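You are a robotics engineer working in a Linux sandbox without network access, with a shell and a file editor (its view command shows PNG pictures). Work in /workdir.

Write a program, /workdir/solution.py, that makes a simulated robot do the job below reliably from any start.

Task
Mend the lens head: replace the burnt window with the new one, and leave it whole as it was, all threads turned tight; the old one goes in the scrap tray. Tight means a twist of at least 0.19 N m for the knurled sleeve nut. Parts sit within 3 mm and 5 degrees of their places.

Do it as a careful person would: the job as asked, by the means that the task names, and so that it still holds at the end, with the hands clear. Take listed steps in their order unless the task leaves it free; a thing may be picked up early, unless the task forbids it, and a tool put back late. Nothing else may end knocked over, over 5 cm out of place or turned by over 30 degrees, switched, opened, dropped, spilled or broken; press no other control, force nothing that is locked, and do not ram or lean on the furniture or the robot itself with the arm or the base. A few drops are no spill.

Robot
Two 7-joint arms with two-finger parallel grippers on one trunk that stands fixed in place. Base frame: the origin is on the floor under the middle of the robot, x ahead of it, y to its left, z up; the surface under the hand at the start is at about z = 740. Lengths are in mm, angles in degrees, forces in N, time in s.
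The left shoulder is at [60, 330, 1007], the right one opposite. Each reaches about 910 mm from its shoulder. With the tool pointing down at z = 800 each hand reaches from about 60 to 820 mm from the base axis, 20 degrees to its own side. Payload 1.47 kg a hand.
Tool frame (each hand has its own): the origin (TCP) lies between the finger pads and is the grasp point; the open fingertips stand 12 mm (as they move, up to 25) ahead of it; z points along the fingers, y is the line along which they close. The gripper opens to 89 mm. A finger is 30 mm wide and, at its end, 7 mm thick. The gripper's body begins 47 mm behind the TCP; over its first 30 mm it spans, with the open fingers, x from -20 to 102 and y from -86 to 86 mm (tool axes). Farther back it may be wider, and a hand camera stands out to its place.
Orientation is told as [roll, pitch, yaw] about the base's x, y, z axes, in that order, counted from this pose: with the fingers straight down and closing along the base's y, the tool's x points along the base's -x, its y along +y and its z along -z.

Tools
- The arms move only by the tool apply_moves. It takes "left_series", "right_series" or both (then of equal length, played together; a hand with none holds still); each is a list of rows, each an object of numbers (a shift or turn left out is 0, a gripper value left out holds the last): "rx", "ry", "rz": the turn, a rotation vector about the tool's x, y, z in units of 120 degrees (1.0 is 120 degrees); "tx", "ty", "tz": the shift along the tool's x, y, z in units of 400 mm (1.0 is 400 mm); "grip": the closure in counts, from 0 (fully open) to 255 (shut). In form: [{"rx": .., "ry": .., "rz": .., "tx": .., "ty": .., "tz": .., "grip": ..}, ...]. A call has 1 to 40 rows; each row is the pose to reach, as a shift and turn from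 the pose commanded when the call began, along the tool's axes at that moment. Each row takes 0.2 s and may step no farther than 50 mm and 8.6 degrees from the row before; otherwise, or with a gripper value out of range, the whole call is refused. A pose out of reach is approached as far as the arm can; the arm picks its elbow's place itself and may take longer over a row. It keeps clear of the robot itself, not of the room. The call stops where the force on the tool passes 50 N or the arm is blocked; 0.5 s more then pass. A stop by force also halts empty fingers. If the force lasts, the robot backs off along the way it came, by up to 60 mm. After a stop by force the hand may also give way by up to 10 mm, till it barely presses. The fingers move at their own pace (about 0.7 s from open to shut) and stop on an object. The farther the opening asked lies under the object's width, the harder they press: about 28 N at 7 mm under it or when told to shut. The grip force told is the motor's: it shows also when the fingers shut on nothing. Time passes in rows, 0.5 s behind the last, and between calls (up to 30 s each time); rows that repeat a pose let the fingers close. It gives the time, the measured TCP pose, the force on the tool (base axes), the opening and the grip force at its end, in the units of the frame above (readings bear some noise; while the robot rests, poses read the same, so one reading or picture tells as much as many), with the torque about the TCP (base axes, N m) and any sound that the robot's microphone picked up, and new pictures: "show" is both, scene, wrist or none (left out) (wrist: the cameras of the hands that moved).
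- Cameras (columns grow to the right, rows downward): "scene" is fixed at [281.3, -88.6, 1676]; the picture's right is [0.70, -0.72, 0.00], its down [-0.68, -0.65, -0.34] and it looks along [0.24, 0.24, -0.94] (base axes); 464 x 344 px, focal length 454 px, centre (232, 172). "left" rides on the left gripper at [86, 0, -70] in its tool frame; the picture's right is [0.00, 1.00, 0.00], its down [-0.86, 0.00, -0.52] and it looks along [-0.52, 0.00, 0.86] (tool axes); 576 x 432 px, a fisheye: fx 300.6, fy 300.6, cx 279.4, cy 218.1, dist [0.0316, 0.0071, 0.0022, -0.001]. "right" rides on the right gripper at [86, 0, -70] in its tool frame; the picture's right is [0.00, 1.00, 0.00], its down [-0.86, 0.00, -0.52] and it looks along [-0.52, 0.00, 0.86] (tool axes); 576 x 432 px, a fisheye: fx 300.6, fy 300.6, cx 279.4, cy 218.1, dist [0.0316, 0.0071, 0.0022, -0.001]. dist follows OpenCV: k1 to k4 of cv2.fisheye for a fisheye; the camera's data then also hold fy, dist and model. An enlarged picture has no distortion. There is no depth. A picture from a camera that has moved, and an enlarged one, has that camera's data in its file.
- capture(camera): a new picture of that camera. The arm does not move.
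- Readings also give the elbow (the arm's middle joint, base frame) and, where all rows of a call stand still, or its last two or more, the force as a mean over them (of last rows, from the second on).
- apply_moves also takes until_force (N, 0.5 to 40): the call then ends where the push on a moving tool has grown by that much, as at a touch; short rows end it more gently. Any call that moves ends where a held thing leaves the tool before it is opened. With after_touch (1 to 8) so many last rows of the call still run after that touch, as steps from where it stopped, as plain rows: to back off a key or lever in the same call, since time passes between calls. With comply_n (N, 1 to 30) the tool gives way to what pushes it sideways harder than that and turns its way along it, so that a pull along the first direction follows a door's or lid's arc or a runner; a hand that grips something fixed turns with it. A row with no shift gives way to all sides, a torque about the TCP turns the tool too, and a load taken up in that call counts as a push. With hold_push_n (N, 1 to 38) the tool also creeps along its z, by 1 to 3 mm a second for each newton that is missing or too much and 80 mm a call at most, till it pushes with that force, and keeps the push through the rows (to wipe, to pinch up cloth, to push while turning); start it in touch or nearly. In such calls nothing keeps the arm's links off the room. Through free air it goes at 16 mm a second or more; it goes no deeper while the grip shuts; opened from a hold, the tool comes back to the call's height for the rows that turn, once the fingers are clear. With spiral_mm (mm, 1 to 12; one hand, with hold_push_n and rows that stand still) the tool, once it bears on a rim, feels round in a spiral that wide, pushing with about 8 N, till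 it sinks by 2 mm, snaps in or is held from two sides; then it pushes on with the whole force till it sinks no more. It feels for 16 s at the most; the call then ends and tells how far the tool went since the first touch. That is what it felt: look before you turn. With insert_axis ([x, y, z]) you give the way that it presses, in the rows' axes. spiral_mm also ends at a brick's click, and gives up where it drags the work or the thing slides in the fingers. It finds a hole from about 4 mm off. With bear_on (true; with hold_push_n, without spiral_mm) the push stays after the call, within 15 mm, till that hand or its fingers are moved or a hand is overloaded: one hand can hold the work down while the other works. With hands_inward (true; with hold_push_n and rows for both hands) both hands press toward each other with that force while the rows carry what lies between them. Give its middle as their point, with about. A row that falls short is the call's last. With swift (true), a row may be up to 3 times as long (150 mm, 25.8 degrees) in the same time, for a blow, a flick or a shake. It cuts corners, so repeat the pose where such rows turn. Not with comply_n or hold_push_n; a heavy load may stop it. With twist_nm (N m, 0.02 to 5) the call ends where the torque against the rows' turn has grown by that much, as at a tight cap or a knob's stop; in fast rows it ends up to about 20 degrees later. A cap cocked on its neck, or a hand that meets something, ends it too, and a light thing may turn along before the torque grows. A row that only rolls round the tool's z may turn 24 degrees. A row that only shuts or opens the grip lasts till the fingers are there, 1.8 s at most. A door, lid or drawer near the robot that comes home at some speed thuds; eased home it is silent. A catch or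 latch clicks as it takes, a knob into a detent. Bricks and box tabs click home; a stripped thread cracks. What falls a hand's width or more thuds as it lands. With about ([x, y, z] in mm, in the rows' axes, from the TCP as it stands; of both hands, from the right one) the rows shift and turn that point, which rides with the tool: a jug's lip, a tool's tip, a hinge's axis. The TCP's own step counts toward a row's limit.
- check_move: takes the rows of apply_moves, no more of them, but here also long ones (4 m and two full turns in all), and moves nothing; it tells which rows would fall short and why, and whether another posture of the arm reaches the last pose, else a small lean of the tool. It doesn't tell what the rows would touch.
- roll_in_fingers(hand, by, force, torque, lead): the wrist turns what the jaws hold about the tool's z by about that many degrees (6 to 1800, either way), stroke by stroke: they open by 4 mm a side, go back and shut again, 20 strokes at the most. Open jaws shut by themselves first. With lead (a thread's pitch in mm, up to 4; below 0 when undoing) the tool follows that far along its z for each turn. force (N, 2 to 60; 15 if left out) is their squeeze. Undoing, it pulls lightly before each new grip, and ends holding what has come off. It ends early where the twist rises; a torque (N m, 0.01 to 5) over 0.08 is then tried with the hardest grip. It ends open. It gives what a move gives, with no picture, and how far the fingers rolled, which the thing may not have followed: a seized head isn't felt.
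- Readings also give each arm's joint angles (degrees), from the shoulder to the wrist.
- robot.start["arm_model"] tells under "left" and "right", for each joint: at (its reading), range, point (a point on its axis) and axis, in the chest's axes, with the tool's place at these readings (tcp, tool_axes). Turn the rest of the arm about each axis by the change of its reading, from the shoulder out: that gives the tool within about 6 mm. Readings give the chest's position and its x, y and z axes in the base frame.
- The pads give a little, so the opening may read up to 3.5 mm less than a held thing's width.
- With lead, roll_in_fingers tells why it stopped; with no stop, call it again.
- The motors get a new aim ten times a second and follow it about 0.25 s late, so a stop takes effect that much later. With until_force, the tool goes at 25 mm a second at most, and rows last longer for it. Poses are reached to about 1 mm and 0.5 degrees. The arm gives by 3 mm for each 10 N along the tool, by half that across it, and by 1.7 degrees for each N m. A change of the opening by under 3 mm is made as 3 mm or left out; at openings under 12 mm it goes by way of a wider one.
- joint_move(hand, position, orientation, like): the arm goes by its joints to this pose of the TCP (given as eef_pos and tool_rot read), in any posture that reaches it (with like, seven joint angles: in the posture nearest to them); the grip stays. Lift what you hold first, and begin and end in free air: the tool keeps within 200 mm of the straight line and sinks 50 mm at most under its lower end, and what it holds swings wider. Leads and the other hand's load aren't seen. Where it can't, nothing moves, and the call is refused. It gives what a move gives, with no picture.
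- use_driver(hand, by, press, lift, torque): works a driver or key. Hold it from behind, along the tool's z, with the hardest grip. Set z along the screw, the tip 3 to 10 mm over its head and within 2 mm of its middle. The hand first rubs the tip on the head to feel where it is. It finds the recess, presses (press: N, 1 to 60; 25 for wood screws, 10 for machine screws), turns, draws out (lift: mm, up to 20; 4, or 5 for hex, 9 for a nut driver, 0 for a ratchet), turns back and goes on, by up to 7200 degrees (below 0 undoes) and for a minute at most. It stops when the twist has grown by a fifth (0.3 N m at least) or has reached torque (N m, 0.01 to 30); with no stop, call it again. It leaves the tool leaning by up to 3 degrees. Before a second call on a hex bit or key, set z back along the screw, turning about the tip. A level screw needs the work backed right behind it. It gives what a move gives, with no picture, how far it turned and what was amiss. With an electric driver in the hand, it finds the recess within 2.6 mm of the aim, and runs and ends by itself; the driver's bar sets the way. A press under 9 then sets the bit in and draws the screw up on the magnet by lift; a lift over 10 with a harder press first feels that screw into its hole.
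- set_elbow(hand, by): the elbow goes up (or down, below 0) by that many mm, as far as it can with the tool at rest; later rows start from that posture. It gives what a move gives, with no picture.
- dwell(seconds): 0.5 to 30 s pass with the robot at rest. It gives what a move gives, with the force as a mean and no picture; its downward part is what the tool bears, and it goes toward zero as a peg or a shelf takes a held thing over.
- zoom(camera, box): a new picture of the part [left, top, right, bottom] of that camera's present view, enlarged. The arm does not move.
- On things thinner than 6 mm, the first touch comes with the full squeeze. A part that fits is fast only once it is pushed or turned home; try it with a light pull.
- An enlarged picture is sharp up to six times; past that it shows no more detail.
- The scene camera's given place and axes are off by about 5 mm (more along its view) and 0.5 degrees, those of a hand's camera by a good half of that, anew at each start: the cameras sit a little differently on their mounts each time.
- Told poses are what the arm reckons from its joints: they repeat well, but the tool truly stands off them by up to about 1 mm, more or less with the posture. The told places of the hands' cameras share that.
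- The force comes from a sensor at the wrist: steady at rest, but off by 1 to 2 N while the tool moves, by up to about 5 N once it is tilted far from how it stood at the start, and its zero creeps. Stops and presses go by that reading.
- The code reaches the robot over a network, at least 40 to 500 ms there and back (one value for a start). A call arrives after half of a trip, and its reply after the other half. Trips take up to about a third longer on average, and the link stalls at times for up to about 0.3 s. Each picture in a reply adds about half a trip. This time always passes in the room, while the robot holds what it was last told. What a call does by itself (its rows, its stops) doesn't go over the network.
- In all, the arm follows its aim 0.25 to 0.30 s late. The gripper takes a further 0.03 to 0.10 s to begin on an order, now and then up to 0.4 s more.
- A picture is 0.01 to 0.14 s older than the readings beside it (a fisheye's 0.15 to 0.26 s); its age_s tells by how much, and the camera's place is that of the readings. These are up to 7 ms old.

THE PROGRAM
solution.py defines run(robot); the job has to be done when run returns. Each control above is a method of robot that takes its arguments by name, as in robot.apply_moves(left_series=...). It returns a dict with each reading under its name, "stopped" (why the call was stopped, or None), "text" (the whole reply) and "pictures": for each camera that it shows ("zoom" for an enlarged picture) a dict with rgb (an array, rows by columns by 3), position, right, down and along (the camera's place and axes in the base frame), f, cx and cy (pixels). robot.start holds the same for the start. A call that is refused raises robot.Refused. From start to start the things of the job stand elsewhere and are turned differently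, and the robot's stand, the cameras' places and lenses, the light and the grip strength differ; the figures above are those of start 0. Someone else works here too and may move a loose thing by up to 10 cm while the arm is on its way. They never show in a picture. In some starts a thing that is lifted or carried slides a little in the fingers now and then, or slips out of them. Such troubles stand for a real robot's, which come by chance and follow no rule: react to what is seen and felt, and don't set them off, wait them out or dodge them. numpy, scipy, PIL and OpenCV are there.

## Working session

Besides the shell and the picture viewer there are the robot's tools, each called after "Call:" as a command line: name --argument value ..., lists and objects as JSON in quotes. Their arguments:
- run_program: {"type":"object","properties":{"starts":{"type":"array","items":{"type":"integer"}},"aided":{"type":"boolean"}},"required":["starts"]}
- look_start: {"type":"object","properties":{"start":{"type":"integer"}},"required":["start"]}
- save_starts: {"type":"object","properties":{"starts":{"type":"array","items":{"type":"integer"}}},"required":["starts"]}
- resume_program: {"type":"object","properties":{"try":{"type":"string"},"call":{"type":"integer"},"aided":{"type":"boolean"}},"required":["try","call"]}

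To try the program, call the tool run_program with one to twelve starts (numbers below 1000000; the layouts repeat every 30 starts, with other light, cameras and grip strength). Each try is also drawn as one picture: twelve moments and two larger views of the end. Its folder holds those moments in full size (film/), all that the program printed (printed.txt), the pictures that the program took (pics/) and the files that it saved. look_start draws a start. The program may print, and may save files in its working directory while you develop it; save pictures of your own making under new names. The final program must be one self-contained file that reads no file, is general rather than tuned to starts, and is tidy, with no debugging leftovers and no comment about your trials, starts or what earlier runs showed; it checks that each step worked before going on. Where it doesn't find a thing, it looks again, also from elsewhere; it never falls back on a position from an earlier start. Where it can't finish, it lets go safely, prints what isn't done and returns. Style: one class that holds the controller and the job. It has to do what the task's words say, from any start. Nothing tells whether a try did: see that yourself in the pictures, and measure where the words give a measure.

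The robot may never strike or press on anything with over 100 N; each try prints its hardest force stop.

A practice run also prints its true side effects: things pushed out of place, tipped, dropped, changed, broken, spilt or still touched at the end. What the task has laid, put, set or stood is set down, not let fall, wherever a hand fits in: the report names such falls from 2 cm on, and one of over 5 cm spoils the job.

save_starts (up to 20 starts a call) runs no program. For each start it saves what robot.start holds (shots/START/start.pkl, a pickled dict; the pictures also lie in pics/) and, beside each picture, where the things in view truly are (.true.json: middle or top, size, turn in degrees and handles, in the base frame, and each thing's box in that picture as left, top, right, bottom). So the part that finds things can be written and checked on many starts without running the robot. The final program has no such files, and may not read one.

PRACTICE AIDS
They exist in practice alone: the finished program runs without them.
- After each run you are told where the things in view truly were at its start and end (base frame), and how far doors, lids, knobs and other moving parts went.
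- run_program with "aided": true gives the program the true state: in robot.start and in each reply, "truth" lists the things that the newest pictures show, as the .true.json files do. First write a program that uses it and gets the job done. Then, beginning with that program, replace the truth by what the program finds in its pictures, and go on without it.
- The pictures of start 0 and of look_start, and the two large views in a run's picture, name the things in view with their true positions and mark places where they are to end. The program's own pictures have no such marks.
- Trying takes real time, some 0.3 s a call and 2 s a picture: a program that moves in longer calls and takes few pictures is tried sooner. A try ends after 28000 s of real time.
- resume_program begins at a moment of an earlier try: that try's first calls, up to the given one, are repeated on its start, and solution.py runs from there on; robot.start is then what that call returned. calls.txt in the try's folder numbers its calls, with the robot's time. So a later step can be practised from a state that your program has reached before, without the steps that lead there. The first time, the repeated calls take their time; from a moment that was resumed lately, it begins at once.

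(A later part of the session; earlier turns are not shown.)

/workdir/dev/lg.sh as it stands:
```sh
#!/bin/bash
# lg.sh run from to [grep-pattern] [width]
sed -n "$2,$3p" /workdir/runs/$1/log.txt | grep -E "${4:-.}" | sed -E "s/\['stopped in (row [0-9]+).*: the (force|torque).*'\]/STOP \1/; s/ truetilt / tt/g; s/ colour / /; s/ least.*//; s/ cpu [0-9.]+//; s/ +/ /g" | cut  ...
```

```bash
cd /workdir; dev/lg.sh 018_start45 1 130 '' 200; echo; dev/lg.sh 018_start45 157 330 '' 200
```

```text
> empty_hand ()
> retire (left)
 #1 1.4 l 4 [351.0, 172.9, 1109.7] [0.0, 0.0, 50.0] F [0.0, 0.3, -0.1] Tz 0.0 gap 88.8 J7 -93.9 el 1288 
 #2 3.4 l 7 [329.6, 380.3, 1062.0] [-0.1, 0.1, 50.0] F [-0.2, 0.2, 0.0] Tz 0.0 gap 88.8 J7 -113.2 el 1229 
> take_stock ()
 > find_head ()
 #3 5.1 r 5 [439.5, -39.8, 1041.8] [-0.1, 0.0, -14.9] F [-0.3, -0.1, -0.1] Tz 0.0 gap 88.8 J7 -127.4 el 1300 
 < sweep (view1, (body, neck, burnt, ring, nozzle ..)) = ([516 -21 752], [552 -21 752], [ 585 -264 752])
 recognise view2 <body+neck+burnt+ring+nozzle+nut [521.7 -21.1 744.8] tilt 0.0 hd 115 m 0.92 err [ 4.7 -1.1 -7.2] tt0> True
 > calibrate (right)
 #6 8.1 r 5 [522.5, -21.5, 929.4] [-0.1, 0.0, -30.1] F [-0.4, 0.0, -0.4] Tz -0.01 gap 88.8 J7 -130.8 el 1254 
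 recognise view3 <body+neck+burnt+ring+nozzle+nut [521.8 -22.5 744.5] tilt 0.3 hd 143 m 0.88 err [ 4.6 -2.5 -7.5] tt0> True
 #8 10.4 r 6 [522.3, -21.7, 930.1] [0.0, -0.1, -135.3] F [-0.1, -0.1, 0.1] Tz 0.01 gap 88.8 J7 -35.0 el 1228 
 recognise view4 <body+neck+burnt+ring+nozzle+nut [514.2 -24.4 743.8] tilt 0.6 hd 12 m 0.90 err [-2.5 -4.4 -8.2] tt0> True
 #10 12.8 r 6 [521.9, -21.8, 930.0] [-0.2, 0.1, 119.7] F [-0.2, -0.1, 0.0] Tz 0.0 gap 88.8 J7 61.4 el 1181 
 recognise view5 <body+neck+burnt+ring+nozzle+nut [514.8 -17.3 743.6] tilt 0.6 hd -50 m 0.88 err [-2. 2.5 -8.4] tt0> True
 < circle_head (right) = 0.3
 > feel_height (right)
 #12 14.3 r 2 [517.2, -21.1, 922.7] [-0.1, 0.1, 119.8] F [-0.2, 0.0, -0.1] Tz 0.01 gap 88.8 J7 61.2 el 1180 
 #13 15.5 r 1 g145 [517.6, -20.6, 922.9] [-0.2, 0.1, 119.9] F [-0.3, -0.3, 0.0] Tz 0.01 gap 38.0 J7 61.2 el 1180 
 #14 17.4 r 5 [516.8, -20.7, 896.2] [-0.2, 0.1, 119.8] F [0.1, 0.1, 0.0] Tz 0.01 gap 38.0 J7 60.4 el 1174 
 #15 19.1 r 15 [517.5, -20.6, 888.7] [-0.1, 0.1, 119.8] F [0.1, 0.0, 0.4] Tz 0.0 gap 38.0 J7 60.2 el 1172 STOP row 6 
 #16 20.1 r 2 [517.2, -21.4, 923.3] [-0.2, 0.1, 119.8] F [-0.4, 0.2, -0.2] Tz 0.0 gap 38.0 J7 61.6 el 1183 
 < feel_height = 750.2
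 mount {'left': array([0., 0., 0.]), 'right': array([ 4.6, -0.5, -6.3])} head [517.4 -20.9 750.2] true [517.0, -20.0, 791.0]
 > inspect (right)
 #17 21.1 r 2 [516.9, -21.2, 931.3] [-0.2, 0.1, 119.9] F [-0.2, -0.3, 0.0] Tz 0.0 gap 38.0 J7 62.0 el 1186 
 #18 23.7 r 10 [517.0, -21.3, 931.0] [-0.1, 0.2, -29.8] F [-0.2, -0.3, -0.2] Tz 0.01 gap 38.0 J7 -130.4 el 1258 
 #19 24.7 r 2 [517.4, -20.4, 945.2] [0.4, 0.0, -29.8] F [-0.2, -0.3, -0.1] Tz 0.0 gap 38.0 J7 -129.6 el 1260 
 recognise view6 <body [517.3 -20.9 750.2] tilt 0.0 hd 117 m 0.92 err [ 0.3 -0.9 -1.8] tt0> True
 recognise view6 <nut [517. -20.6 813.5] tilt 0.1 hd 64 m 0.90 err [-0. -0.6 -1.5] tt0> True
 recognise view6 <nut [517. -20.6 813.5] tilt 0.1 hd 67 m 0.90 err [-0. -0.6 -1.5] tt0> True
 < uppermost (view6) = <nut [517. -20.6 813.5] tilt 0.1 hd 64 m 0.90 err [-0. -0.6 -1.5] tt0>
 stack ('body', 'neck', 'burnt', 'ring', 'nozzle', 'nut') askew None head [517.3 -20.9 750.2] loose () plate None
 > survey ((new))
 #21 27.2 r 5 [507.6, -20.8, 1020.4] [-0.2, 0.0, -0.3] F [-0.6, 0.1, 0.1] Tz -0.01 gap 38.0 J7 -154.4 el 1274 
 < map_tray (view7) = True
 tray namespace(floor=array([526.5, 223.5, 754.2]), yaw=np.float64(90.0)) [527.0, 225.0, 766.0]
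 > spot (right, view7, new, None)
 < likely_places (view7, new) = ([ 501. -231. 750.2], [480. -75. 750.2], [ 468. -243. 750.2], [480. 36. 750.2], [564. 36. 750.2] ..)
 > identify (view8, new, [ 496.2 -218.9 770.2], 750.2, (<body+neck+burnt+ring+nozzle+nut [517.3 -20.9 750.2] tilt 0.0 hd 0 m 0.00>))
 recognise view8 <new [ 491.3 -226.6 750.9] tilt 0.0 hd 42 m 0.94 err [ 0.4 -0.6 -1.1] tt0> True
 < identify = <new [ 491.3 -226.6 750.9] tilt 0.0 hd 42 m 0.94 err [ 0.4 -0.6 -1.1] tt0>
stack ('body', 'neck', 'burnt', 'ring', 'nozzle', 'nut') askew None head [517.3 -20.9 750.2] loose (<new [ 491.3 -226.6 750.9] tilt 0.0 hd 42 m 0.94 err [ 0.4 -0.6 -1.1] tt0>) plate 90
> unscrew ()
 > line_up (right, <nut [517. -20.6 813.5] tilt 0.1 hd 64 m 0.90 err [-0. -0.6 -1.5] tt0>)
 < reaches (right, [517. -20.6 851.7], R(yaw -30 pitch 0.0)) = True
 < plan_grasp (right, <nut [517. -20.6 813.5] tilt 0.1 hd 64 m 0.90 err [-0. -0.6 -1.5] tt0>) = grasp(yaw -30 pitch 0->0 end False depth 12 open 70 cost 4)
 #25 30.7 r 5 [516.9, -21.4, 931.1] [0.0, -0.1, -30.0] F [-0.3, -0.2, -0.1] Tz -0.01 gap 38.0 J7 -130.0 el 1259 
 #26 31.7 r 2 [517.3, -19.7, 923.0] [0.0, -0.2, -29.9] F [0.0, 0.0, 0.1] Tz 0.01 gap 38.0 J7 -130.3 el 1257 
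 #27 32.9 r 1 g54 [517.2, -19.7, 923.0] [0.0, -0.2, -29.9] F [0.3, -0.2, 0.1] Tz 0.0 gap 69.9 J7 -130.3 el 1256 
 > behold (right, <nut [517. -20.6 813.5] tilt 0.1 hd 64 m 0.90 err [-0. -0.6 -1.5] tt0>, (<body+neck+burnt+ring+nozzle [517.3 -20.9 750.2] tilt 0.0 hd 0 m 0.00>))
 recognise view9 <nut [516.8 -20.4 813.6] tilt 0.1 hd 68 m 0.86 err [-0.2 -0.4 -1.4] tt0> True
 < behold = <nut [516.8 -20.4 813.6] tilt 0.1 hd 68 m 0.86 err [-0.2 -0.4 -1.4] tt0>
 > behold (right, <nut [516.8 -20.4 813.6] tilt 0.1 hd 68 m 0.86 err [-0.2 -0.4 -1.4] tt0>, (<body+neck+burnt+ring+nozzle [517.3 -20.9 750.2] tilt 0.0 hd 0 m 0.00>))
 recognise view10 <nut [516.8 -20.5 813.8] tilt 0.1 hd 88 m 0.87 err [-0.2 -0.4 -1.2] tt0> True
 < behold = <nut [516.8 -20.5 813.8] tilt 0.1 hd 88 m 0.87 err [-0.2 -0.4 -1.2] tt0>
 < line_up = (grasp(yaw -30 pitch 0->0 end False depth 12 open 70 cost 4), <nut [516.8 -20.5 813.8] tilt 0.1 hd 88 m 0.87 err [-0.2 -0.4 -1.2] tt0>)
 #30 36.7 r 13 [516.9, -19.6, 923.0] [0.0, 0.2, 49.7] F [-0.1, 0.1, 0.1] Tz 0.0 gap 69.9 J7 128.1 el 1149 
 > close_in (right, <nut [516.8 -20.5 813.8] tilt 0.1 hd 88 m 0.87 err [-0.2 -0.4 -1.2] tt0>, grasp(yaw -30 pitch 0->0 end False depth 12 open 70 cost 4))
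 #31 40.5 r 16 [517.4, -19.9, 851.7] [0.0, 0.2, 49.8] F [-0.1, -0.1, 0.2] Tz 0.01 gap 69.9 J7 125.9 el 1124 
 #32 41.5 r 2 [516.6, -20.6, 851.8] [0.0, 0.2, 49.8] F [-0.2, 0.0, 0.1] Tz 0.0 gap 69.9 J7 125.8 el 1124 
 #33 43.2 r 1 g255 [517.1, -20.9, 852.0] [-0.1, 0.2, 49.8] F [0.1, 0.1, 0.2] Tz -0.01 gap 53.1 J7 125.8 el 1124 
 #34 46.6 r 14 [516.4, -20.4, 853.9] [0.2, -0.1, -10.2] F [0.6, 0.6, 3.0] Tz -0.04 gap 53.1 J7 -153.3 el 1241 nut [517 -20 842] t0
 #35 47.6 r 1 g68 [516.7, -21.3, 853.5] [0.1, 0.0, -10.5] F [-0.3, 0.3, 0.0] Tz 0.0 gap 65.5 J7 -153.2 el 1240 
 #36 51.0 r 14 [516.5, -21.4, 853.0] [-0.2, 0.0, 46.3] F [-0.2, -0.1, 0.1] Tz 0.0 gap 65.5 J7 129.0 el 1122 
 #37 52.0 r 2 [516.6, -18.9, 854.2] [0.4, 0.0, 46.4] F [0.0, 0.2, 0.2] Tz 0.01 gap 65.5 J7 129.0 el 1123 
 #38 53.0 r 2 [516.6, -21.6, 853.2] [-0.1, 0.0, 46.4] F [0.0, 0.2, 0.2] Tz 0.0 gap 65.5 J7 128.9 el 1122 
 #39 54.0 r 2 [516.0, -20.9, 854.3] [-0.1, 0.0, 46.4] F [0.1, 0.2, -0.1] Tz -0.01 gap 65.5 J7 129.0 el 1123 
 #40 55.7 r 1 g255 [516.6, -21.1, 854.6] [-0.2, 0.0, 46.3] F [2.1, -1.1, 0.1] Tz 0.02 gap 52.4 J7 129.0 el 1123 
 #41 59.1 r 14 [516.2, -20.1, 856.3] [0.1, -0.1, -13.3] F [-0.5, -1.4, 3.1] Tz 0.0 gap 52.4 J7 -150.4 el 1239 
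 #42 60.1 r 1 g68 [516.0, -20.3, 855.2] [0.1, -0.1, -13.8] F [-0.3, 0.1, 0.3] Tz 0.0 gap 64.9 J7 -150.0 el 1240 
 #43 63.5 r 14 [516.4, -20.0, 855.8] [0.1, 0.1, 46.2] F [0.0, 0.1, 0.3] Tz 0.0 gap 64.9 J7 129.3 el 1123 
 #44 65.1 r 1 g255 [517.2, -20.8, 856.2] [0.0, 0.1, 46.1] F [1.6, -1.7, 1.8] Tz 0.02 gap 52.0 J7 129.3 el 1122 
 #45 68.5 r 14 [516.5, -20.3, 857.9] [0.2, -0.2, -13.5] F [-0.4, -1.7, 3.4] Tz -0.04 gap 52.0 J7 -150.5 el 1240 nut [517 -20 844] t0
 #46 69.5 r 1 g68 [516.6, -20.1, 857.1] [-0.2, 0.1, -13.9] F [-0.2, 0.3, -0.1] Tz -0.01 gap 64.9 J7 -150.0 el 1239 
 #47 72.8 r 14 [516.1, -20.2, 856.7] [-0.3, 0.1, 46.0] F [-0.4, 0.0, -0.1] Tz 0.0 gap 64.9 J7 129.5 el 1121 
 #48 74.4 r 1 g255 [517.0, -20.7, 857.1] [-0.3, 0.1, 46.0] F [2.2, -1.5, 0.2] Tz 0.02 gap 52.0 J7 129.5 el 1121 
 #49 78.2 r 14 [516.5, -20.1, 858.7] [0.2, 0.0, -13.6] F [-0.6, -1.0, 2.7] Tz -0.02 gap 52.0 J7 -150.6 el 1240 
 > draw_off (right, <nut [516.5 -20.1 818.8] tilt 0.1 hd 88 m 0.87 err [-0.5 -0.1 -1.2] tt0>, 77.4)
 #50 79.4 r 27 [516.4, -20.1, 858.7] [0.2, 0.0, -13.7] F [0.2, -0.2, 0.1] Tz 0.01 gap 52.0 J7 -150.5 el 1240 STOP row 3 
 < draw_off = False
 #51 80.4 r 1 g68 [516.4, -20.1, 858.7] [0.2, 0.0, -13.7] F [-0.4, 0.3, 0.2] Tz 0.0 gap 64.9 J7 -150.5 el 1240 
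 #52 83.8 r 14 [516.2, -19.9, 858.9] [0.0, 0.1, 45.3] F [-0.1, -0.1, -0.4] Tz 0.01 gap 64.9 J7 130.1 el 1121 
 #53 85.5 r 1 g255 [516.9, -20.8, 859.0] [-0.3, 0.2, 45.6] F [1.9, -1.4, 0.0] Tz 0.03 gap 52.4 J7 129.9 el 1121 
 #54 88.9 r 14 [516.2, -20.2, 860.5] [0.2, 0.0, -14.4] F [1.4, 0.5, 0.3] Tz 0.01 gap 52.0 J7 -149.9 el 1239 nut [516 -20 846] t0
 > draw_off (right, <nut [516.2 -20.2 819.2] tilt 0.1 hd 88 m 0.87 err [ 0.2 -0.2 -1.8] tt0>, 77.0)
 #55 94.9 r 27 [516.5, -19.3, 936.7] [0.2, 0.0, -14.5] F [-0.2, 0.1, -0.8] Tz -0.01 gap 52.0 J7 -146.1 el 1258 nut [517 -19 920] t0
 < draw_off = True
 > park (right)
 < reaches (right, [408. -24. 791.6], R(yaw -30 pitch 0.0)) = True
 < free_place (right, 0) = ([408. -24. 750.2], R(yaw -30 pitch 0.0))
 #57 96.1 r 2 [516.0, -19.4, 942.6] [0.2, 0.0, -14.5] F [-0.2, 0.0, -1.2] Tz 0.0 gap 52.0 J7 -145.7 el 1259 nut [516 -19 926] t0
 #58 97.9 r 6 [408.0, -24.4, 943.2] [-0.4, -0.2, -29.7] F [0.1, 0.0, -1.1] Tz 0.0 gap 52.0 J7 -109.4 el 1300 nut [408 -24 926] t0
 #59 99.9 r 7 [408.2, -24.2, 825.0] [0.0, 0.1, -30.1] F [-0.4, 0.3, -0.9] Tz 0.01 gap 52.0 J7 -124.5 el 1275 nut [408 -24 808] t1
 > check_load (right)
 recognise view11 <nut [408.4 -24.1 781.6] tilt 0.4 hd -15 m 0.78 err [ 0.5 -0.1 -1.4] tt1> True
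 load [-0.2 0.2 43.4] [-0.3 0.1]
 > set_down (right, [408. -24. 750.2], R(yaw -30 pitch 0.0))
 #61 101.2 r 2 [408.3, -23.9, 827.2] [0.0, 0.1, -30.1] F [-0.4, 0.0, -1.1] Tz 0.0 gap 52.0 J7 -124.2 el 1276 nut [408 -23 810] t1
 #62 103.2 r 7 [407.1, -24.1, 798.7] [0.0, 0.2, -30.1] F [-0.3, 0.2, -1.3] Tz 0.01 gap 52.0 J7 -127.4 el 1266 nut [407 -23 782] t1
 #63 104.7 r 8 [407.0, -23.6, 794.5] [0.0, 0.1, -30.1] F [0.0, 0.3, 0.0] Tz 0.02 gap 52.0 J7 -128.7 el 1263 STOP row 4 nut [407 -23 778] t0
 > let_go (right)
 #64 105.7 r 1 g62 [406.9, -23.6, 794.5] [0.0, 0.1, -30.1] F [-0.3, 0.1, 0.1] Tz 0.01 gap 67.6 J7 -128.7 el 1263 
 #65 107.5 r 6 [406.7, -23.9, 859.5] [0.0, 0.1, -30.1] F [-0.5, 0.2, -0.1] Tz 0.0 gap 67.6 J7 -119.3 el 1286 
 > behold (right, <nut [407.2 -23.5 751.1] tilt 0.4 hd -15 m 0.00>)
 recognise view12 <nut [407.3 -24. 751.7] tilt 0.2 hd 97 m 0.76 err [ 0.3 -0.9 -0.3] tt0> True
 < behold = <nut [407.3 -24. 751.7] tilt 0.2 hd 97 m 0.76 err [ 0.3 -0.9 -0.3] tt0>
> put_by (<ring+nozzle [517.3 -20.9 836.2] tilt 0.0 hd 0 m 0.00>)
 > make_room (<ring+nozzle [517.3 -20.9 836.2] tilt 0.0 hd 0 m 0.00>)
 < reaches (right, [517.3 -20.9 863.5], R(yaw -30 pitch 0.0)) = True
 < plan_grasp (right, <ring+nozzle [517.3 -20.9 836.2] tilt 0.0 hd 0 m 0.00>) = grasp(yaw -30 pitch 0->0 end False depth 12 open 57 cost 4)
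 < reaches (right, [517.3 -20.9 863.5], R(yaw -30 pitch 0.0)) = True
 < plan_grasp (right, <ring+nozzle [517.3 -20.9 836.2] tilt 0.0 hd 0 m 0.00>) = grasp(yaw -30 pitch 0->0 end False depth 12 open 57 cost 4)
 < make_room = right
 > pick (right, <ring+nozzle [517.3 -20.9 836.2] tilt 0.0 hd 0 m 0.00>)
 > line_up (right, <ring+nozzle [517.3 -20.9 836.2] tilt 0.0 hd 0 m 0.00>)
 < reaches (right, [517.3 -20.9 863.5], R(yaw -30 pitch 0.0)) = True
 < plan_grasp (right, <ring+nozzle [517.3 -20.9 836.2] tilt 0.0 hd 0 m 0.00>) = grasp(yaw -30 pitch 0->0 end False depth 12 open 57 cost 4)
 #70 109.6 r 3 [406.8, -23.7, 931.4] [0.1, 0.0, -30.1] F [-0.3, 0.1, -0.1] Tz 0.0 gap 67.6 J7 -109.8 el 1299 
 #71 111.0 r 4 [517.3, -21.4, 931.1] [0.0, 0.2, -30.1] F [-0.1, 0.0, 0.1] Tz -0.01 gap 67.6 J7 -131.9 el 1255 
 #72 112.0 r 2 [517.4, -20.2, 922.2] [0.0, -0.3, -29.6] F [-0.2, 0.2, 0.0] Tz 0.01 gap 67.6 J7 -133.0 el 1250 
 #73 113.0 r 1 g91 [517.4, -20.2, 922.2] [0.0, -0.3, -29.6] F [-0.2, 0.1, 0.0] Tz 0.01 gap 56.8 J7 -133.0 el 1250 
 > behold (right, <ring+nozzle [517.3 -20.9 836.2] tilt 0.0 hd 0 m 0.00>, ())
 recognise view13 <ring+nozzle [517.1 -20.7 836.5] tilt 0.2 hd 56 m 0.85 err [ 0.1 -0.7 -1.5] tt0> True
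 < behold = <ring+nozzle [517.1 -20.7 836.5] tilt 0.2 hd 56 m 0.85 err [ 0.1 -0.7 -1.5] tt0>
 > behold (right, <ring+nozzle [517.1 -20.7 836.5] tilt 0.2 hd 56 m 0.85 err [ 0.1 -0.7 -1.5] tt0>, ())
 recognise view14 <ring+nozzle [517.1 -20.6 836.5] tilt 0.2 hd 53 m 0.85 err [ 0.1 -0.5 -1.5] tt0> True
 < behold = <ring+nozzle [517.1 -20.6 836.5] tilt 0.2 hd 53 m 0.85 err [ 0.1 -0.5 -1.5] tt0>
 < line_up = (grasp(yaw -30 pitch 0->0 end False depth 12 open 57 cost 4), <ring+nozzle [517.1 -20.6 836.5] tilt 0.2 hd 53 m 0.85 err [ 0.1 -0.5 -1.5] tt0>)

> scrap ()
 > pick (left, <burnt [517.3 -20.9 823.2] tilt 0.0 hd 0 m 0.00>)
 > calibrate (left)
 > retire (right)
 #90 134.2 r 3 [407.3, -114.6, 888.8] [0.0, 0.2, -60.1] F [-0.4, 0.0, -0.2] Tz 0.0 gap 55.7 J7 -73.7 el 1294 
 #91 136.6 r 9 [330.1, -379.5, 1061.1] [0.3, 0.0, -50.1] F [-0.7, 0.0, 0.0] Tz -0.01 gap 55.7 J7 -96.0 el 1170 
 #92 139.8 l 12 [517.7, -21.5, 934.9] [-0.1, 0.2, 54.8] F [0.4, 0.4, 0.1] Tz -0.01 gap 88.8 J7 -94.2 el 1255 
 recognise view18 <body+neck+burnt [512.4 -18.5 754. ] tilt 0.5 hd -95 m 0.88 err [-4.6 1.2 2. ] tt0> True
 #95 142.1 l 6 [517.9, -21.1, 935.1] [0.2, 0.2, 160.1] F [0.1, 0.4, -0.2] Tz 0.0 gap 88.8 J7 6.0 el 1250 
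 recognise view19 <body+neck+burnt [517.4 -23.7 754.7] tilt 0.2 hd -58 m 0.82 err [ 0.5 -3.7 2.7] tt0> True
 #97 144.2 l 6 [518.1, -20.9, 936.0] [0.2, 0.0, -94.9] F [0.2, 0.3, 0.1] Tz 0.0 gap 88.8 J7 104.2 el 1235 
 recognise view20 <body+neck+burnt [521.2 -17.9 755. ] tilt 0.3 hd -179 m 0.85 err [4.1 2.1 3. ] tt0> True
 < circle_head (left) = 0.1
 mount {'left': array([-1.9, -4.1, 4.3]), 'right': array([ 4.6, -0.5, -6.3])} head [516.9 -19.3 750.2] true [517.0, -20.0, 791.0]
 > line_up (left, <burnt [517.3 -20.9 823.2] tilt 0.0 hd 0 m 0.00>)
 < reaches (left, [517.3 -20.9 850.5], R(yaw 55 pitch 0.0)) = True
 < plan_grasp (left, <burnt [517.3 -20.9 823.2] tilt 0.0 hd 0 m 0.00>) = grasp(yaw 55 pitch 0->0 end False depth 12 open 57 cost 5)
 #100 147.4 l 10 [517.9, -20.9, 935.5] [-0.2, 0.0, 54.8] F [0.2, 0.1, 0.1] Tz 0.0 gap 88.8 J7 -93.2 el 1257 
 #101 148.6 l 3 [517.1, -21.0, 889.5] [0.2, 0.0, 55.0] F [0.3, 0.6, 0.2] Tz 0.0 gap 88.8 J7 -94.6 el 1249 
 #102 149.6 l 2 [517.2, -21.2, 879.3] [0.2, 0.0, 55.0] F [0.2, 0.3, 0.3] Tz 0.0 gap 88.8 J7 -94.7 el 1246 
 #103 150.6 l 1 g91 [517.2, -21.2, 879.3] [0.2, 0.0, 55.0] F [0.3, 0.3, 0.2] Tz 0.0 gap 56.8 J7 -94.7 el 1246 
 > behold (left, <burnt [517.3 -20.9 823.2] tilt 0.0 hd 0 m 0.00>, ())
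 recognise view21 <burnt [517. -20.7 823.7] tilt 0.3 hd -16 m 0.85 err [ 0.1 -0.7 -1.3] tt0> True
 < behold = <burnt [517. -20.7 823.7] tilt 0.3 hd -16 m 0.85 err [ 0.1 -0.7 -1.3] tt0>
 > behold (left, <burnt [517. -20.7 823.7] tilt 0.3 hd -16 m 0.85 err [ 0.1 -0.7 -1.3] tt0>, ())
 recognise view22 <burnt [517.1 -20.7 823.5] tilt 0.3 hd -14 m 0.85 err [ 0.1 -0.7 -1.5] tt0> True
 < behold = <burnt [517.1 -20.7 823.5] tilt 0.3 hd -14 m 0.85 err [ 0.1 -0.7 -1.5] tt0>
 < line_up = (grasp(yaw 55 pitch 0->0 end False depth 12 open 57 cost 5), <burnt [517.1 -20.7 823.5] tilt 0.3 hd -14 m 0.85 err [ 0.1 -0.7 -1.5] tt0>)
 > close_in (left, <burnt [517.1 -20.7 823.5] tilt 0.3 hd -14 m 0.85 err [ 0.1 -0.7 -1.5] tt0>, grasp(yaw 55 pitch 0->0 end False depth 12 open 57 cost 5))
 #106 153.2 l 7 [517.2, -20.2, 850.6] [0.2, 0.0, 55.0] F [0.2, 0.4, 0.3] Tz -0.01 gap 56.8 J7 -95.4 el 1239 
 #107 154.9 l 1 g255 [516.9, -20.1, 850.8] [0.2, 0.0, 55.0] F [0.1, 0.8, 0.4] Tz 0.0 gap 40.5 J7 -95.3 el 1239 
 > draw_off (left, <burnt [517.1 -20.7 823.5] tilt 0.3 hd -14 m 0.85 err [ 0.1 -0.7 -1.5] tt0>)
 #108 156.3 l 4 [517.1, -20.2, 858.4] [0.2, 0.0, 55.0] F [0.1, 0.3, -0.2] Tz -0.01 gap 40.5 J7 -95.1 el 1242 burnt [517 -20 842] t0
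 < draw_off = True
 < pick = grasp(yaw 55 pitch 0->0 end False depth 12 open 57 cost 5)
 #109 157.3 l 2 [516.8, -20.3, 876.3] [0.2, 0.0, 54.9] F [0.2, 0.5, 0.1] Tz -0.01 gap 40.5 J7 -94.6 el 1247 burnt [517 -20 860] t0
 #110 160.5 l 13 [525.1, 224.5, 876.1] [0.0, 0.0, 55.1] F [0.1, 0.1, 0.0] Tz -0.01 gap 40.5 J7 -116.6 el 1289 burnt [526 225 860] t0
 #111 161.5 l 2 [526.2, 224.4, 856.5] [0.0, 0.0, 55.1] F [-0.1, 0.2, -0.1] Tz -0.01 gap 40.5 J7 -117.8 el 1285 burnt [527 225 840] t0
 < map_tray (view23, (<burnt [526.4 223.8 829.2] tilt 0.2 hd 12 m 0.00>)) = True
 tray namespace(floor=array([528. , 223.5, 754.2]), yaw=np.float64(90.0)) [527.0, 225.0, 766.0]
 > check_load (left)
 recognise view24 <burnt [527.3 223.7 829.2] tilt 0.1 hd -9 m 0.76 err [ 0.3 -1.3 -1.8] tt0> True
 load [-0. -1.3 27.3] [-0. -0.1]
 > set_down (left, [528. 223.5 754.2], R(yaw 55 pitch 0.0))
 #114 163.5 l 3 [527.1, 223.6, 814.3] [0.0, 0.0, 55.0] F [0.3, 0.0, 0.3] Tz 0.0 gap 40.5 J7 -121.5 el 1274 burnt [528 224 798] t0
 #115 165.5 l 7 [527.5, 223.4, 786.9] [0.0, 0.0, 55.1] F [0.1, 0.5, -0.2] Tz 0.0 gap 40.5 J7 -123.5 el 1264 burnt [528 224 770] t0
 #116 167.1 l 8 [527.2, 224.4, 781.7] [0.0, 0.0, 55.1] F [0.1, 0.2, 0.4] Tz 0.0 gap 40.5 J7 -123.9 el 1263 STOP row 5 burnt [528 225 766] t0
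 > let_go (left)
 #117 168.0 l 1 g95 [527.2, 224.4, 781.6] [0.0, 0.0, 55.1] F [0.3, 0.0, 0.2] Tz -0.01 gap 55.9 J7 -123.9 el 1263 
 #118 169.4 l 4 [527.0, 224.7, 815.2] [-0.2, 0.0, 55.1] F [0.3, 0.1, 0.4] Tz -0.01 gap 55.7 J7 -121.1 el 1273 
 #119 170.6 l 3 [527.6, 224.5, 864.9] [-0.2, 0.0, 55.1] F [0.4, 0.3, -0.2] Tz 0.0 gap 55.7 J7 -117.5 el 1286 
 recognise view25 <burnt [527.6 224.5 754. ] tilt 0.3 hd -51 m 0.89 err [-0.4 -0.6 -2. ] tt0> True
 < map_tray (view26) = True
 tray namespace(floor=array([528. , 222. , 754.2]), yaw=np.float64(90.0)) [527.0, 225.0, 766.0]
> fit_on (new)
 > make_room (<new [ 491.3 -226.6 750.9] tilt 0.0 hd 42 m 0.94 err [ 0.4 -0.6 -1.1] tt0>)
 > retire (left)
 #123 172.7 l 2 [526.8, 224.5, 876.3] [-0.2, 0.0, 55.1] F [0.1, 0.1, -0.3] Tz 0.0 gap 55.9 J7 -116.7 el 1289 
 #124 175.1 l 9 [329.8, 380.2, 1059.4] [-0.3, 0.1, 50.2] F [0.4, 0.3, -0.2] Tz -0.01 gap 55.7 J7 -118.0 el 1240 
 < reaches (right, [ 491.4 -226.6 778.1], R(yaw -30 pitch 0.0)) = True
 < plan_grasp (right, <new [ 491.3 -226.6 750.9] tilt 0.0 hd 42 m 0.94 err [ 0.4 -0.6 -1.1] tt0>) = grasp(yaw -30 pitch 0->0 end False depth 12 open 57 cost 4)
 < make_room = right
 > pick (right, <new [ 491.3 -226.6 750.9] tilt 0.0 hd 42 m 0.94 err [ 0.4 -0.6 -1.1] tt0>)
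 > line_up (right, <new [ 491.3 -226.6 750.9] tilt 0.0 hd 42 m 0.94 err [ 0.4 -0.6 -1.1] tt0>)
 < reaches (right, [ 491.4 -226.6 778.1], R(yaw -30 pitch 0.0)) = True
 < plan_grasp (right, <new [ 491.3 -226.6 750.9] tilt 0.0 hd 42 m 0.94 err [ 0.4 -0.6 -1.1] tt0>) = grasp(yaw -30 pitch 0->0 end False depth 12 open 57 cost 4)
 #126 177.8 r 8 [490.4, -227.1, 876.1] [-0.2, -0.1, -30.0] F [-0.3, 0.0, 0.1] Tz 0.01 gap 55.2 J7 -100.4 el 1220 
 #127 179.2 r 3 [491.7, -226.1, 806.8] [0.2, 0.2, -30.1] F [-0.1, -0.1, -0.4] Tz 0.01 gap 55.7 J7 -96.9 el 1203 new [ 481 -277 762] t1
 > behold (right, <new [ 491.3 -226.6 750.9] tilt 0.0 hd 42 m 0.94 err [10.4 50.4 -1.1] tt1>, ())
 truth: new [ 480 -283 761] t0
 recognise view27 <new [ 480.9 -234.5 764. ] tilt 2.5 hd 41 m 0.47 err [ 1.2 48.8 12. ] tt0> True
 recognise view28 <new [ 508.5 -220.2 739.1] tilt 14.1 hd 50 m 0.13 err [ 30. 64.5 -12.9] tt0> True
 < behold = <new [ 480.9 -234.5 764. ] tilt 2.5 hd 41 m 0.47 err [ 1.2 48.8 12. ] tt0>
 < reaches (right, [ 481.1 -234.3 790.2], R(yaw -30 pitch 0.0)) = True
 < plan_grasp (right, <new [ 480.9 -234.5 764. ] tilt 2.5 hd 41 m 0.47 err [ 1.2 48.8 12. ] tt0>) = grasp(yaw -30 pitch 0->0 end False depth 12 open 57 cost 6)
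 #131 181.8 r 3 [492.1, -225.9, 877.2] [0.2, 0.1, -30.0] F [-0.1, -0.1, -0.2] Tz 0.0 gap 55.7 J7 -100.9 el 1222 
 #132 182.8 r 2 [481.2, -234.5, 876.0] [0.2, 0.2, -30.0] F [-0.1, -0.1, -0.1] Tz 0.0 gap 55.7 J7 -101.2 el 1221 
 #133 184.0 r 3 [481.1, -234.6, 820.4] [-0.1, -0.2, -30.1] F [-0.4, -0.2, 0.1] Tz 0.01 gap 55.7 J7 -98.0 el 1213 
 > behold (right, <new [ 480.9 -234.5 764. ] tilt 2.5 hd 41 m 0.47 err [ 1.2 48.8 12. ] tt0>, ())
 recognise view29 <new [ 477. -236. 766.] tilt 2.4 hd 25 m 0.10 err [-2.6 47.2 14. ] tt0> True
 recognise view30 <new [ 471.2 -270.8 767. ] tilt 7.5 hd 15 m 0.43 err [-7.6 12.5 15. ] tt0> True
 > identify (view31, new, [ 481.2 -234.2 773.5], 763.1, (<body+neck [516.9 -19.3 750.2] tilt 0.0 hd 0 m 0.00>, <nut [407.3 -24. 751.7] tilt 0.2 hd 97 m 0.76 err [ 0.3 -0.9 -0.3] tt0>, <ring+nozzle [ 4
 recognise view31 <new [ 489. -217.1 747.1] tilt 0.0 hd 90 m 0.09 err [ 9. 65.9 -4.9] tt0> True
 recognise view31 <new [ 492.4 -242. 771.5] tilt 90.0 hd -131 m 0.20 err [ 6.2 33.8 19.5] tt0> True
 recognise view31 <new [ 488.1 -216.7 782.3] tilt 125.6 hd -174 m 0.30 err [ 0.5 65.5 30.3] tt0> True
PRINT Taking stock again: the new window is not where it was
> empty_hand ()
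 #138 194.1 r 8 [481.0, -234.7, 950.2] [-0.1, -0.3, -30.0] F [-0.1, -0.1, 0.1] Tz 0.0 gap 55.7 J7 -103.9 el 1234 
 #139 195.1 r 1 g54 [481.1, -234.7, 950.2] [-0.1, -0.3, -30.0] F [0.1, -0.4, -0.3] Tz 0.01 gap 70.4 J7 -103.9 el 1234 
> take_stock ()
 > inspect (right)
 #140 197.3 r 7 [517.0, -18.6, 945.1] [-0.3, -0.2, -59.9] F [0.1, 0.2, -0.3] Tz 0.0 gap 70.4 J7 -62.0 el 1231 
 recognise view32 <body [518. -21.2 752.2] tilt 0.0 hd 17 m 0.91 err [ 1. -1.2 0.2] tt0> True
 recognise view32 <neck [518.1 -21.2 809.5] tilt 0.1 hd 157 m 0.89> True
 recognise view32 <neck [518.1 -21.2 809.5] tilt 0.3 hd 138 m 0.89> True
 < uppermost (view32) = <neck [518.1 -21.2 809.5] tilt 0.1 hd 157 m 0.89>
 stack ('body', 'neck') askew None head [518.4 -21.8 750.2] loose (<new [ 491.3 -226.6 750.9] tilt 0.0 hd 42 m 0.94 err [11.4 56.4 -1.1] tt0>, <nut [407.3 -24. 751.7] tilt 0.2 hd 97 m 0.76 err [ 0.3 -
 > survey ((nut, nozzle, ring, new))
 #142 200.0 r 7 [508.4, -22.6, 1020.2] [0.4, 0.0, -15.1] F [-0.3, 0.3, -0.2] Tz 0.0 gap 70.4 J7 -105.2 el 1231 
 < map_tray (view33) = True
 tray namespace(floor=array([526.5, 223.5, 754.2]), yaw=np.float64(90.0)) [527.0, 225.0, 766.0]
 > spot (right, view33, nut, <nut [407.3 -24. 751.7] tilt 0.2 hd 97 m 0.76 err [ 0.3 -0.9 -0.3] tt0>)
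 < likely_places (view33, nut) = ([414. -33. 750.2], [381. -21. 750.2], [ 477. -276. 750.2], [408. -99. 750.2], [387. -57. 750.2] ..)
 > identify (view34, nut, [407. -24.4 770.2], 750.2, (<body+neck [518.4 -21.8 750.2] tilt 0.0 hd 0 m 0.00>, <burnt [527.6 224.5 754. ] tilt 0.3 hd -51 m 0.89 err [-0.4 -0.6 -2. ] tt0>))
 recognise view34 <nut [407.8 -23.9 753.1] tilt 0.3 hd 139 m 0.94 err [ 0.8 -0.9 1.1] tt0> True
 < identify = <nut [407.8 -23.9 753.1] tilt 0.3 hd 139 m 0.94 err [ 0.8 -0.9 1.1] tt0>
 > spot (right, view33, nozzle, <ring+nozzle [ 407.3 -113.6 751.3] tilt 0.2 hd 59 m 0.89 err [ 0.3 -0.6 -0.7] tt0>)
 < likely_places (view33, nozzle) = ([ 402. -120. 750.2], [414. -87. 750.2], [ 435. -132. 750.2], [ 390. -153. 750.2], [378. -93. 750.2])
 > identify (view35, nozzle, [ 407.1 -115.3 770.2], 750.2, (<body+neck [518.4 -21.8 750.2] tilt 0.0 hd 0 m 0.00>, <burnt [527.6 224.5 754. ] tilt 0.3 hd -51 m 0.89 err [-0.4 -0.6 -2. ] tt0>, <nut [407
 recognise view35 <nozzle [ 407.4 -113.9 763.9] tilt 0.2 hd 143 m 0.91 err [ 0.3 -0.9 -0.1] tt0> True
 < identify = <nozzle [ 407.4 -113.9 763.9] tilt 0.2 hd 143 m 0.91 err [ 0.3 -0.9 -0.1] tt0>
 recognise view35 <ring+nozzle [ 407.4 -113.8 752. ] tilt 0.1 hd 173 m 0.90 err [ 0.4 -0.8 0. ] tt0> True
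 > spot (right, view33, new, <new [ 491.3 -226.6 750.9] tilt 0.0 hd 42 m 0.94 err [11.4 56.4 -1.1] tt0>)
 < likely_places (view33, new) = ([ 471. -297. 750.2], [ 900. -246. 750.2], [ 504. -285. 750.2], [ 846. -225. 750.2], [480. -78. 750.2] ..)
 > identify (view36, new, [ 489.3 -219.9 770.2], 750.2, (<body+neck [518.4 -21.8 750.2] tilt 0.0 hd 0 m 0.00>, <burnt [527.6 224.5 754. ] tilt 0.3 hd -51 m 0.89 err [-0.4 -0.6 -2. ] tt0>, <nut [407.8 
 recognise view36 <new [ 479.8 -239.7 745.2] tilt 0.0 hd -145 m 0.07 err [-0.2 43.3 -6.8] tt0> True
 recognise view36 <new [ 505. -227.8 786.8] tilt 82.7 hd -156 m 0.15 err [16.4 51.4 34.8] tt0> True
 recognise view36 <new [ 472.7 -229.1 765.7] tilt 51.8 hd -73 m 0.25 err [-5.1 46.7 13.7] tt0> True
 > identify (view37, new, [ 468.2 -279.9 770.2], 750.2, (<body+neck [518.4 -21.8 750.2] tilt 0.0 hd 0 m 0.00>, <burnt [527.6 224.5 754. ] tilt 0.3 hd -51 m 0.89 err [-0.4 -0.6 -2. ] tt0>, <nut [407.8 
 recognise view37 <new [ 481. -284. 752.4] tilt 0.2 hd 143 m 0.89 err [ 1. -1. 0.4] tt0> True
 < identify = <new [ 481. -284. 752.4] tilt 0.2 hd 143 m 0.89 err [ 1. -1. 0.4] tt0>
stack ('body', 'neck') askew None head [518.4 -21.8 750.2] loose (<burnt [527.6 224.5 754. ] tilt 0.3 hd -51 m 0.89 err [-0.4 -0.6 -2. ] tt0>, <nut [407.8 -23.9 753.1] tilt 0.3 hd 139 m 0.94 err [ 0.8
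> fit_on (new)
 > make_room (<new [ 481. -284. 752.4] tilt 0.2 hd 143 m 0.89 err [ 1. -1. 0.4] tt0>)
 < reaches (right, [ 481. -284. 779.6], R(yaw -60 pitch 0.0)) = True
 < plan_grasp (right, <new [ 481. -284. 752.4] tilt 0.2 hd 143 m 0.89 err [ 1. -1. 0.4] tt0>) = grasp(yaw -60 pitch 0->0 end False depth 12 open 57 cost 4)
 < make_room = right
 > pick (right, <new [ 481. -284. 752.4] tilt 0.2 hd 143 m 0.89 err [ 1. -1. 0.4] tt0>)
 > line_up (right, <new [ 481. -284. 752.4] tilt 0.2 hd 143 m 0.89 err [ 1. -1. 0.4] tt0>)
 < reaches (right, [ 481. -284. 779.6], R(yaw -60 pitch 0.0)) = True
 < plan_grasp (right, <new [ 481. -284. 752.4] tilt 0.2 hd 143 m 0.89 err [ 1. -1. 0.4] tt0>) = grasp(yaw -60 pitch 0->0 end False depth 12 open 57 cost 4)
 #150 212.6 r 9 [480.4, -284.5, 876.8] [-0.2, 0.1, -59.9] F [-0.3, 0.0, 0.0] Tz 0.0 gap 70.4 J7 -81.9 el 1246 
 #151 213.8 r 3 [481.6, -283.8, 809.2] [0.1, -0.1, -60.0] F [-0.2, 0.0, -0.1] Tz 0.0 gap 70.4 J7 -77.4 el 1233 
 #152 214.8 r 1 g91 [481.6, -283.8, 809.2] [0.2, -0.2, -60.0] F [-0.3, -0.1, -0.1] Tz 0.0 gap 57.3 J7 -77.4 el 1233 
 > behold (right, <new [ 481. -284. 752.4] tilt 0.2 hd 143 m 0.89 err [ 1. -1. 0.4] tt0>, ())
 recognise view38 <new [ 480.8 -283.4 752.2] tilt 0.1 hd 78 m 0.83 err [ 0.8 -0.4 0.2] tt0> True
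 < behold = <new [ 480.8 -283.4 752.2] tilt 0.1 hd 78 m 0.83 err [ 0.8 -0.4 0.2] tt0>
 > behold (right, <new [ 480.8 -283.4 752.2] tilt 0.1 hd 78 m 0.83 err [ 0.8 -0.4 0.2] tt0>, ())
 recognise view39 <new [ 480.8 -283.4 752.3] tilt 0.2 hd 85 m 0.82 err [ 0.8 -0.4 0.3] tt0> True
 < behold = <new [ 480.8 -283.4 752.3] tilt 0.2 hd 85 m 0.82 err [ 0.8 -0.4 0.3] tt0>
 < line_up = (grasp(yaw -60 pitch 0->0 end False depth 12 open 57 cost 4), <new [ 480.8 -283.4 752.3] tilt 0.2 hd 85 m 0.82 err [ 0.8 -0.4 0.3] tt0>)
 > close_in (right, <new [ 480.8 -283.4 752.3] tilt 0.2 hd 85 m 0.82 err [ 0.8 -0.4 0.3] tt0>, grasp(yaw -60 pitch 0->0 end False depth 12 open 57 cost 4))
 #155 217.3 r 7 [480.8, -283.8, 778.7] [0.1, -0.2, -60.0] F [-0.4, 0.2, 0.2] Tz -0.01 gap 57.3 J7 -74.7 el 1224 
 #156 219.1 r 1 g255 [480.6, -283.7, 779.1] [0.2, -0.2, -60.0] F [-0.3, -0.1, -0.1] Tz -0.01 gap 40.7 J7 -74.7 el 1224 
 > draw_off (right, <new [ 480.8 -283.4 752.3] tilt 0.2 hd 85 m 0.82 err [-0.2 -0.4 -0.7] tt0>)
 #157 220.5 r 4 [480.7, -282.8, 787.1] [0.2, -0.2, -60.0] F [-0.2, -0.2, -0.3] Tz 0.0 gap 40.7 J7 -75.3 el 1226 new [ 481 -282 770] t0
 < draw_off = True
 < pick = grasp(yaw -60 pitch 0->0 end False depth 12 open 57 cost 4)
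 > lower_onto_head (right)
 #158 222.3 r 6 [481.1, -283.5, 876.9] [0.1, -0.2, -59.9] F [-0.3, 0.0, -0.2] Tz 0.0 gap 40.7 J7 -81.5 el 1245 new [ 481 -283 860] t0
 #159 225.5 r 13 [519.0, -22.4, 876.2] [0.0, 0.0, -60.0] F [-0.2, 0.3, -0.3] Tz 0.01 gap 40.7 J7 -58.4 el 1210 new [519 -22 859] t0
 #160 226.5 r 2 [518.2, -21.6, 867.6] [-0.1, -0.1, -60.0] F [-0.3, 0.1, -0.5] Tz 0.0 gap 40.7 J7 -57.9 el 1207 new [518 -21 851] t0
 > check_load (right)
 recognise view40 <new [519.1 -21.3 841.4] tilt 0.2 hd 58 m 0.70 err [ 1.1 -0.2 0.4] tt0> True
 load [-0.1 1. 26.2] [0. 0.1]
 recognise view41 <body+neck [518. -20.2 752.6] tilt 0.4 hd 118 m 0.82 err [ 0.9 -0. 0.6] tt0> True
 #163 228.2 r 2 [517.1, -20.8, 859.3] [-0.1, -0.1, -60.0] F [-0.2, -0.1, -0.5] Tz 0.01 gap 40.7 J7 -57.8 el 1207 new [517 -20 842] t0
 #164 230.0 r 7 [517.5, -20.5, 851.9] [0.0, -0.1, -60.0] F [-0.1, -0.1, 1.0] Tz 0.0 gap 40.7 J7 -57.4 el 1204 STOP row 6 new [517 -20 835] t0
 < lower_onto_head = True
 > let_go (right)
 #165 231.0 r 1 g95 [517.4, -20.5, 851.8] [0.0, -0.1, -60.1] F [0.0, 0.0, 0.2] Tz 0.0 gap 55.9 J7 -57.4 el 1204 
 #166 232.4 r 4 [517.1, -20.9, 884.8] [0.0, -0.1, -60.0] F [-0.2, 0.1, -0.2] Tz -0.01 gap 55.9 J7 -58.7 el 1213 
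 > inspect (right)
 #167 233.6 r 3 [518.5, -19.9, 944.9] [0.0, 0.4, -60.1] F [-0.2, 0.1, -0.2] Tz 0.0 gap 55.9 J7 -61.2 el 1225 
 recognise view42 <body [517.2 -20.6 752. ] tilt 0.0 hd 78 m 0.95 err [ 0.2 -0.6 -0. ] tt0> True
 recognise view42 <new [517.6 -20.4 825.3] tilt 0.1 hd 155 m 0.82 err [ 0.6 -0.4 0.3] tt0> True
 recognise view42 <new [517.8 -20.7 824.9] tilt 0.6 hd 145 m 0.82 err [ 0.7 -0.6 -0.1] tt0> True
 < uppermost (view42) = <new [517.6 -20.4 825.3] tilt 0.1 hd 155 m 0.82 err [ 0.6 -0.4 0.3] tt0>
 stack ('body', 'neck', 'new') askew None head [517.5 -21.1 750.2] loose (<burnt [527.6 224.5 754. ] tilt 0.3 hd -51 m 0.89 err [-0.4 -0.6 -2. ] tt0>, <nut [407.8 -23.9 753.1] tilt 0.3 hd 139 m 0.94 e
> fit_on (ring)
 > make_room (<ring+nozzle [ 407.4 -113.8 752. ] tilt 0.1 hd 173 m 0.90 err [ 0.4 -0.8 0. ] tt0>)
 < reaches (right, [ 407.4 -113.8 779.3], R(yaw -60 pitch 0.0)) = True
 < plan_grasp (right, <ring+nozzle [ 407.4 -113.8 752. ] tilt 0.1 hd 173 m 0.90 err [ 0.4 -0.8 0. ] tt0>) = grasp(yaw -60 pitch 0->0 end False depth 12 open 57 cost 4)
 < reaches (right, [ 407.4 -113.8 779.3], R(yaw -60 pitch 0.0)) = True
```

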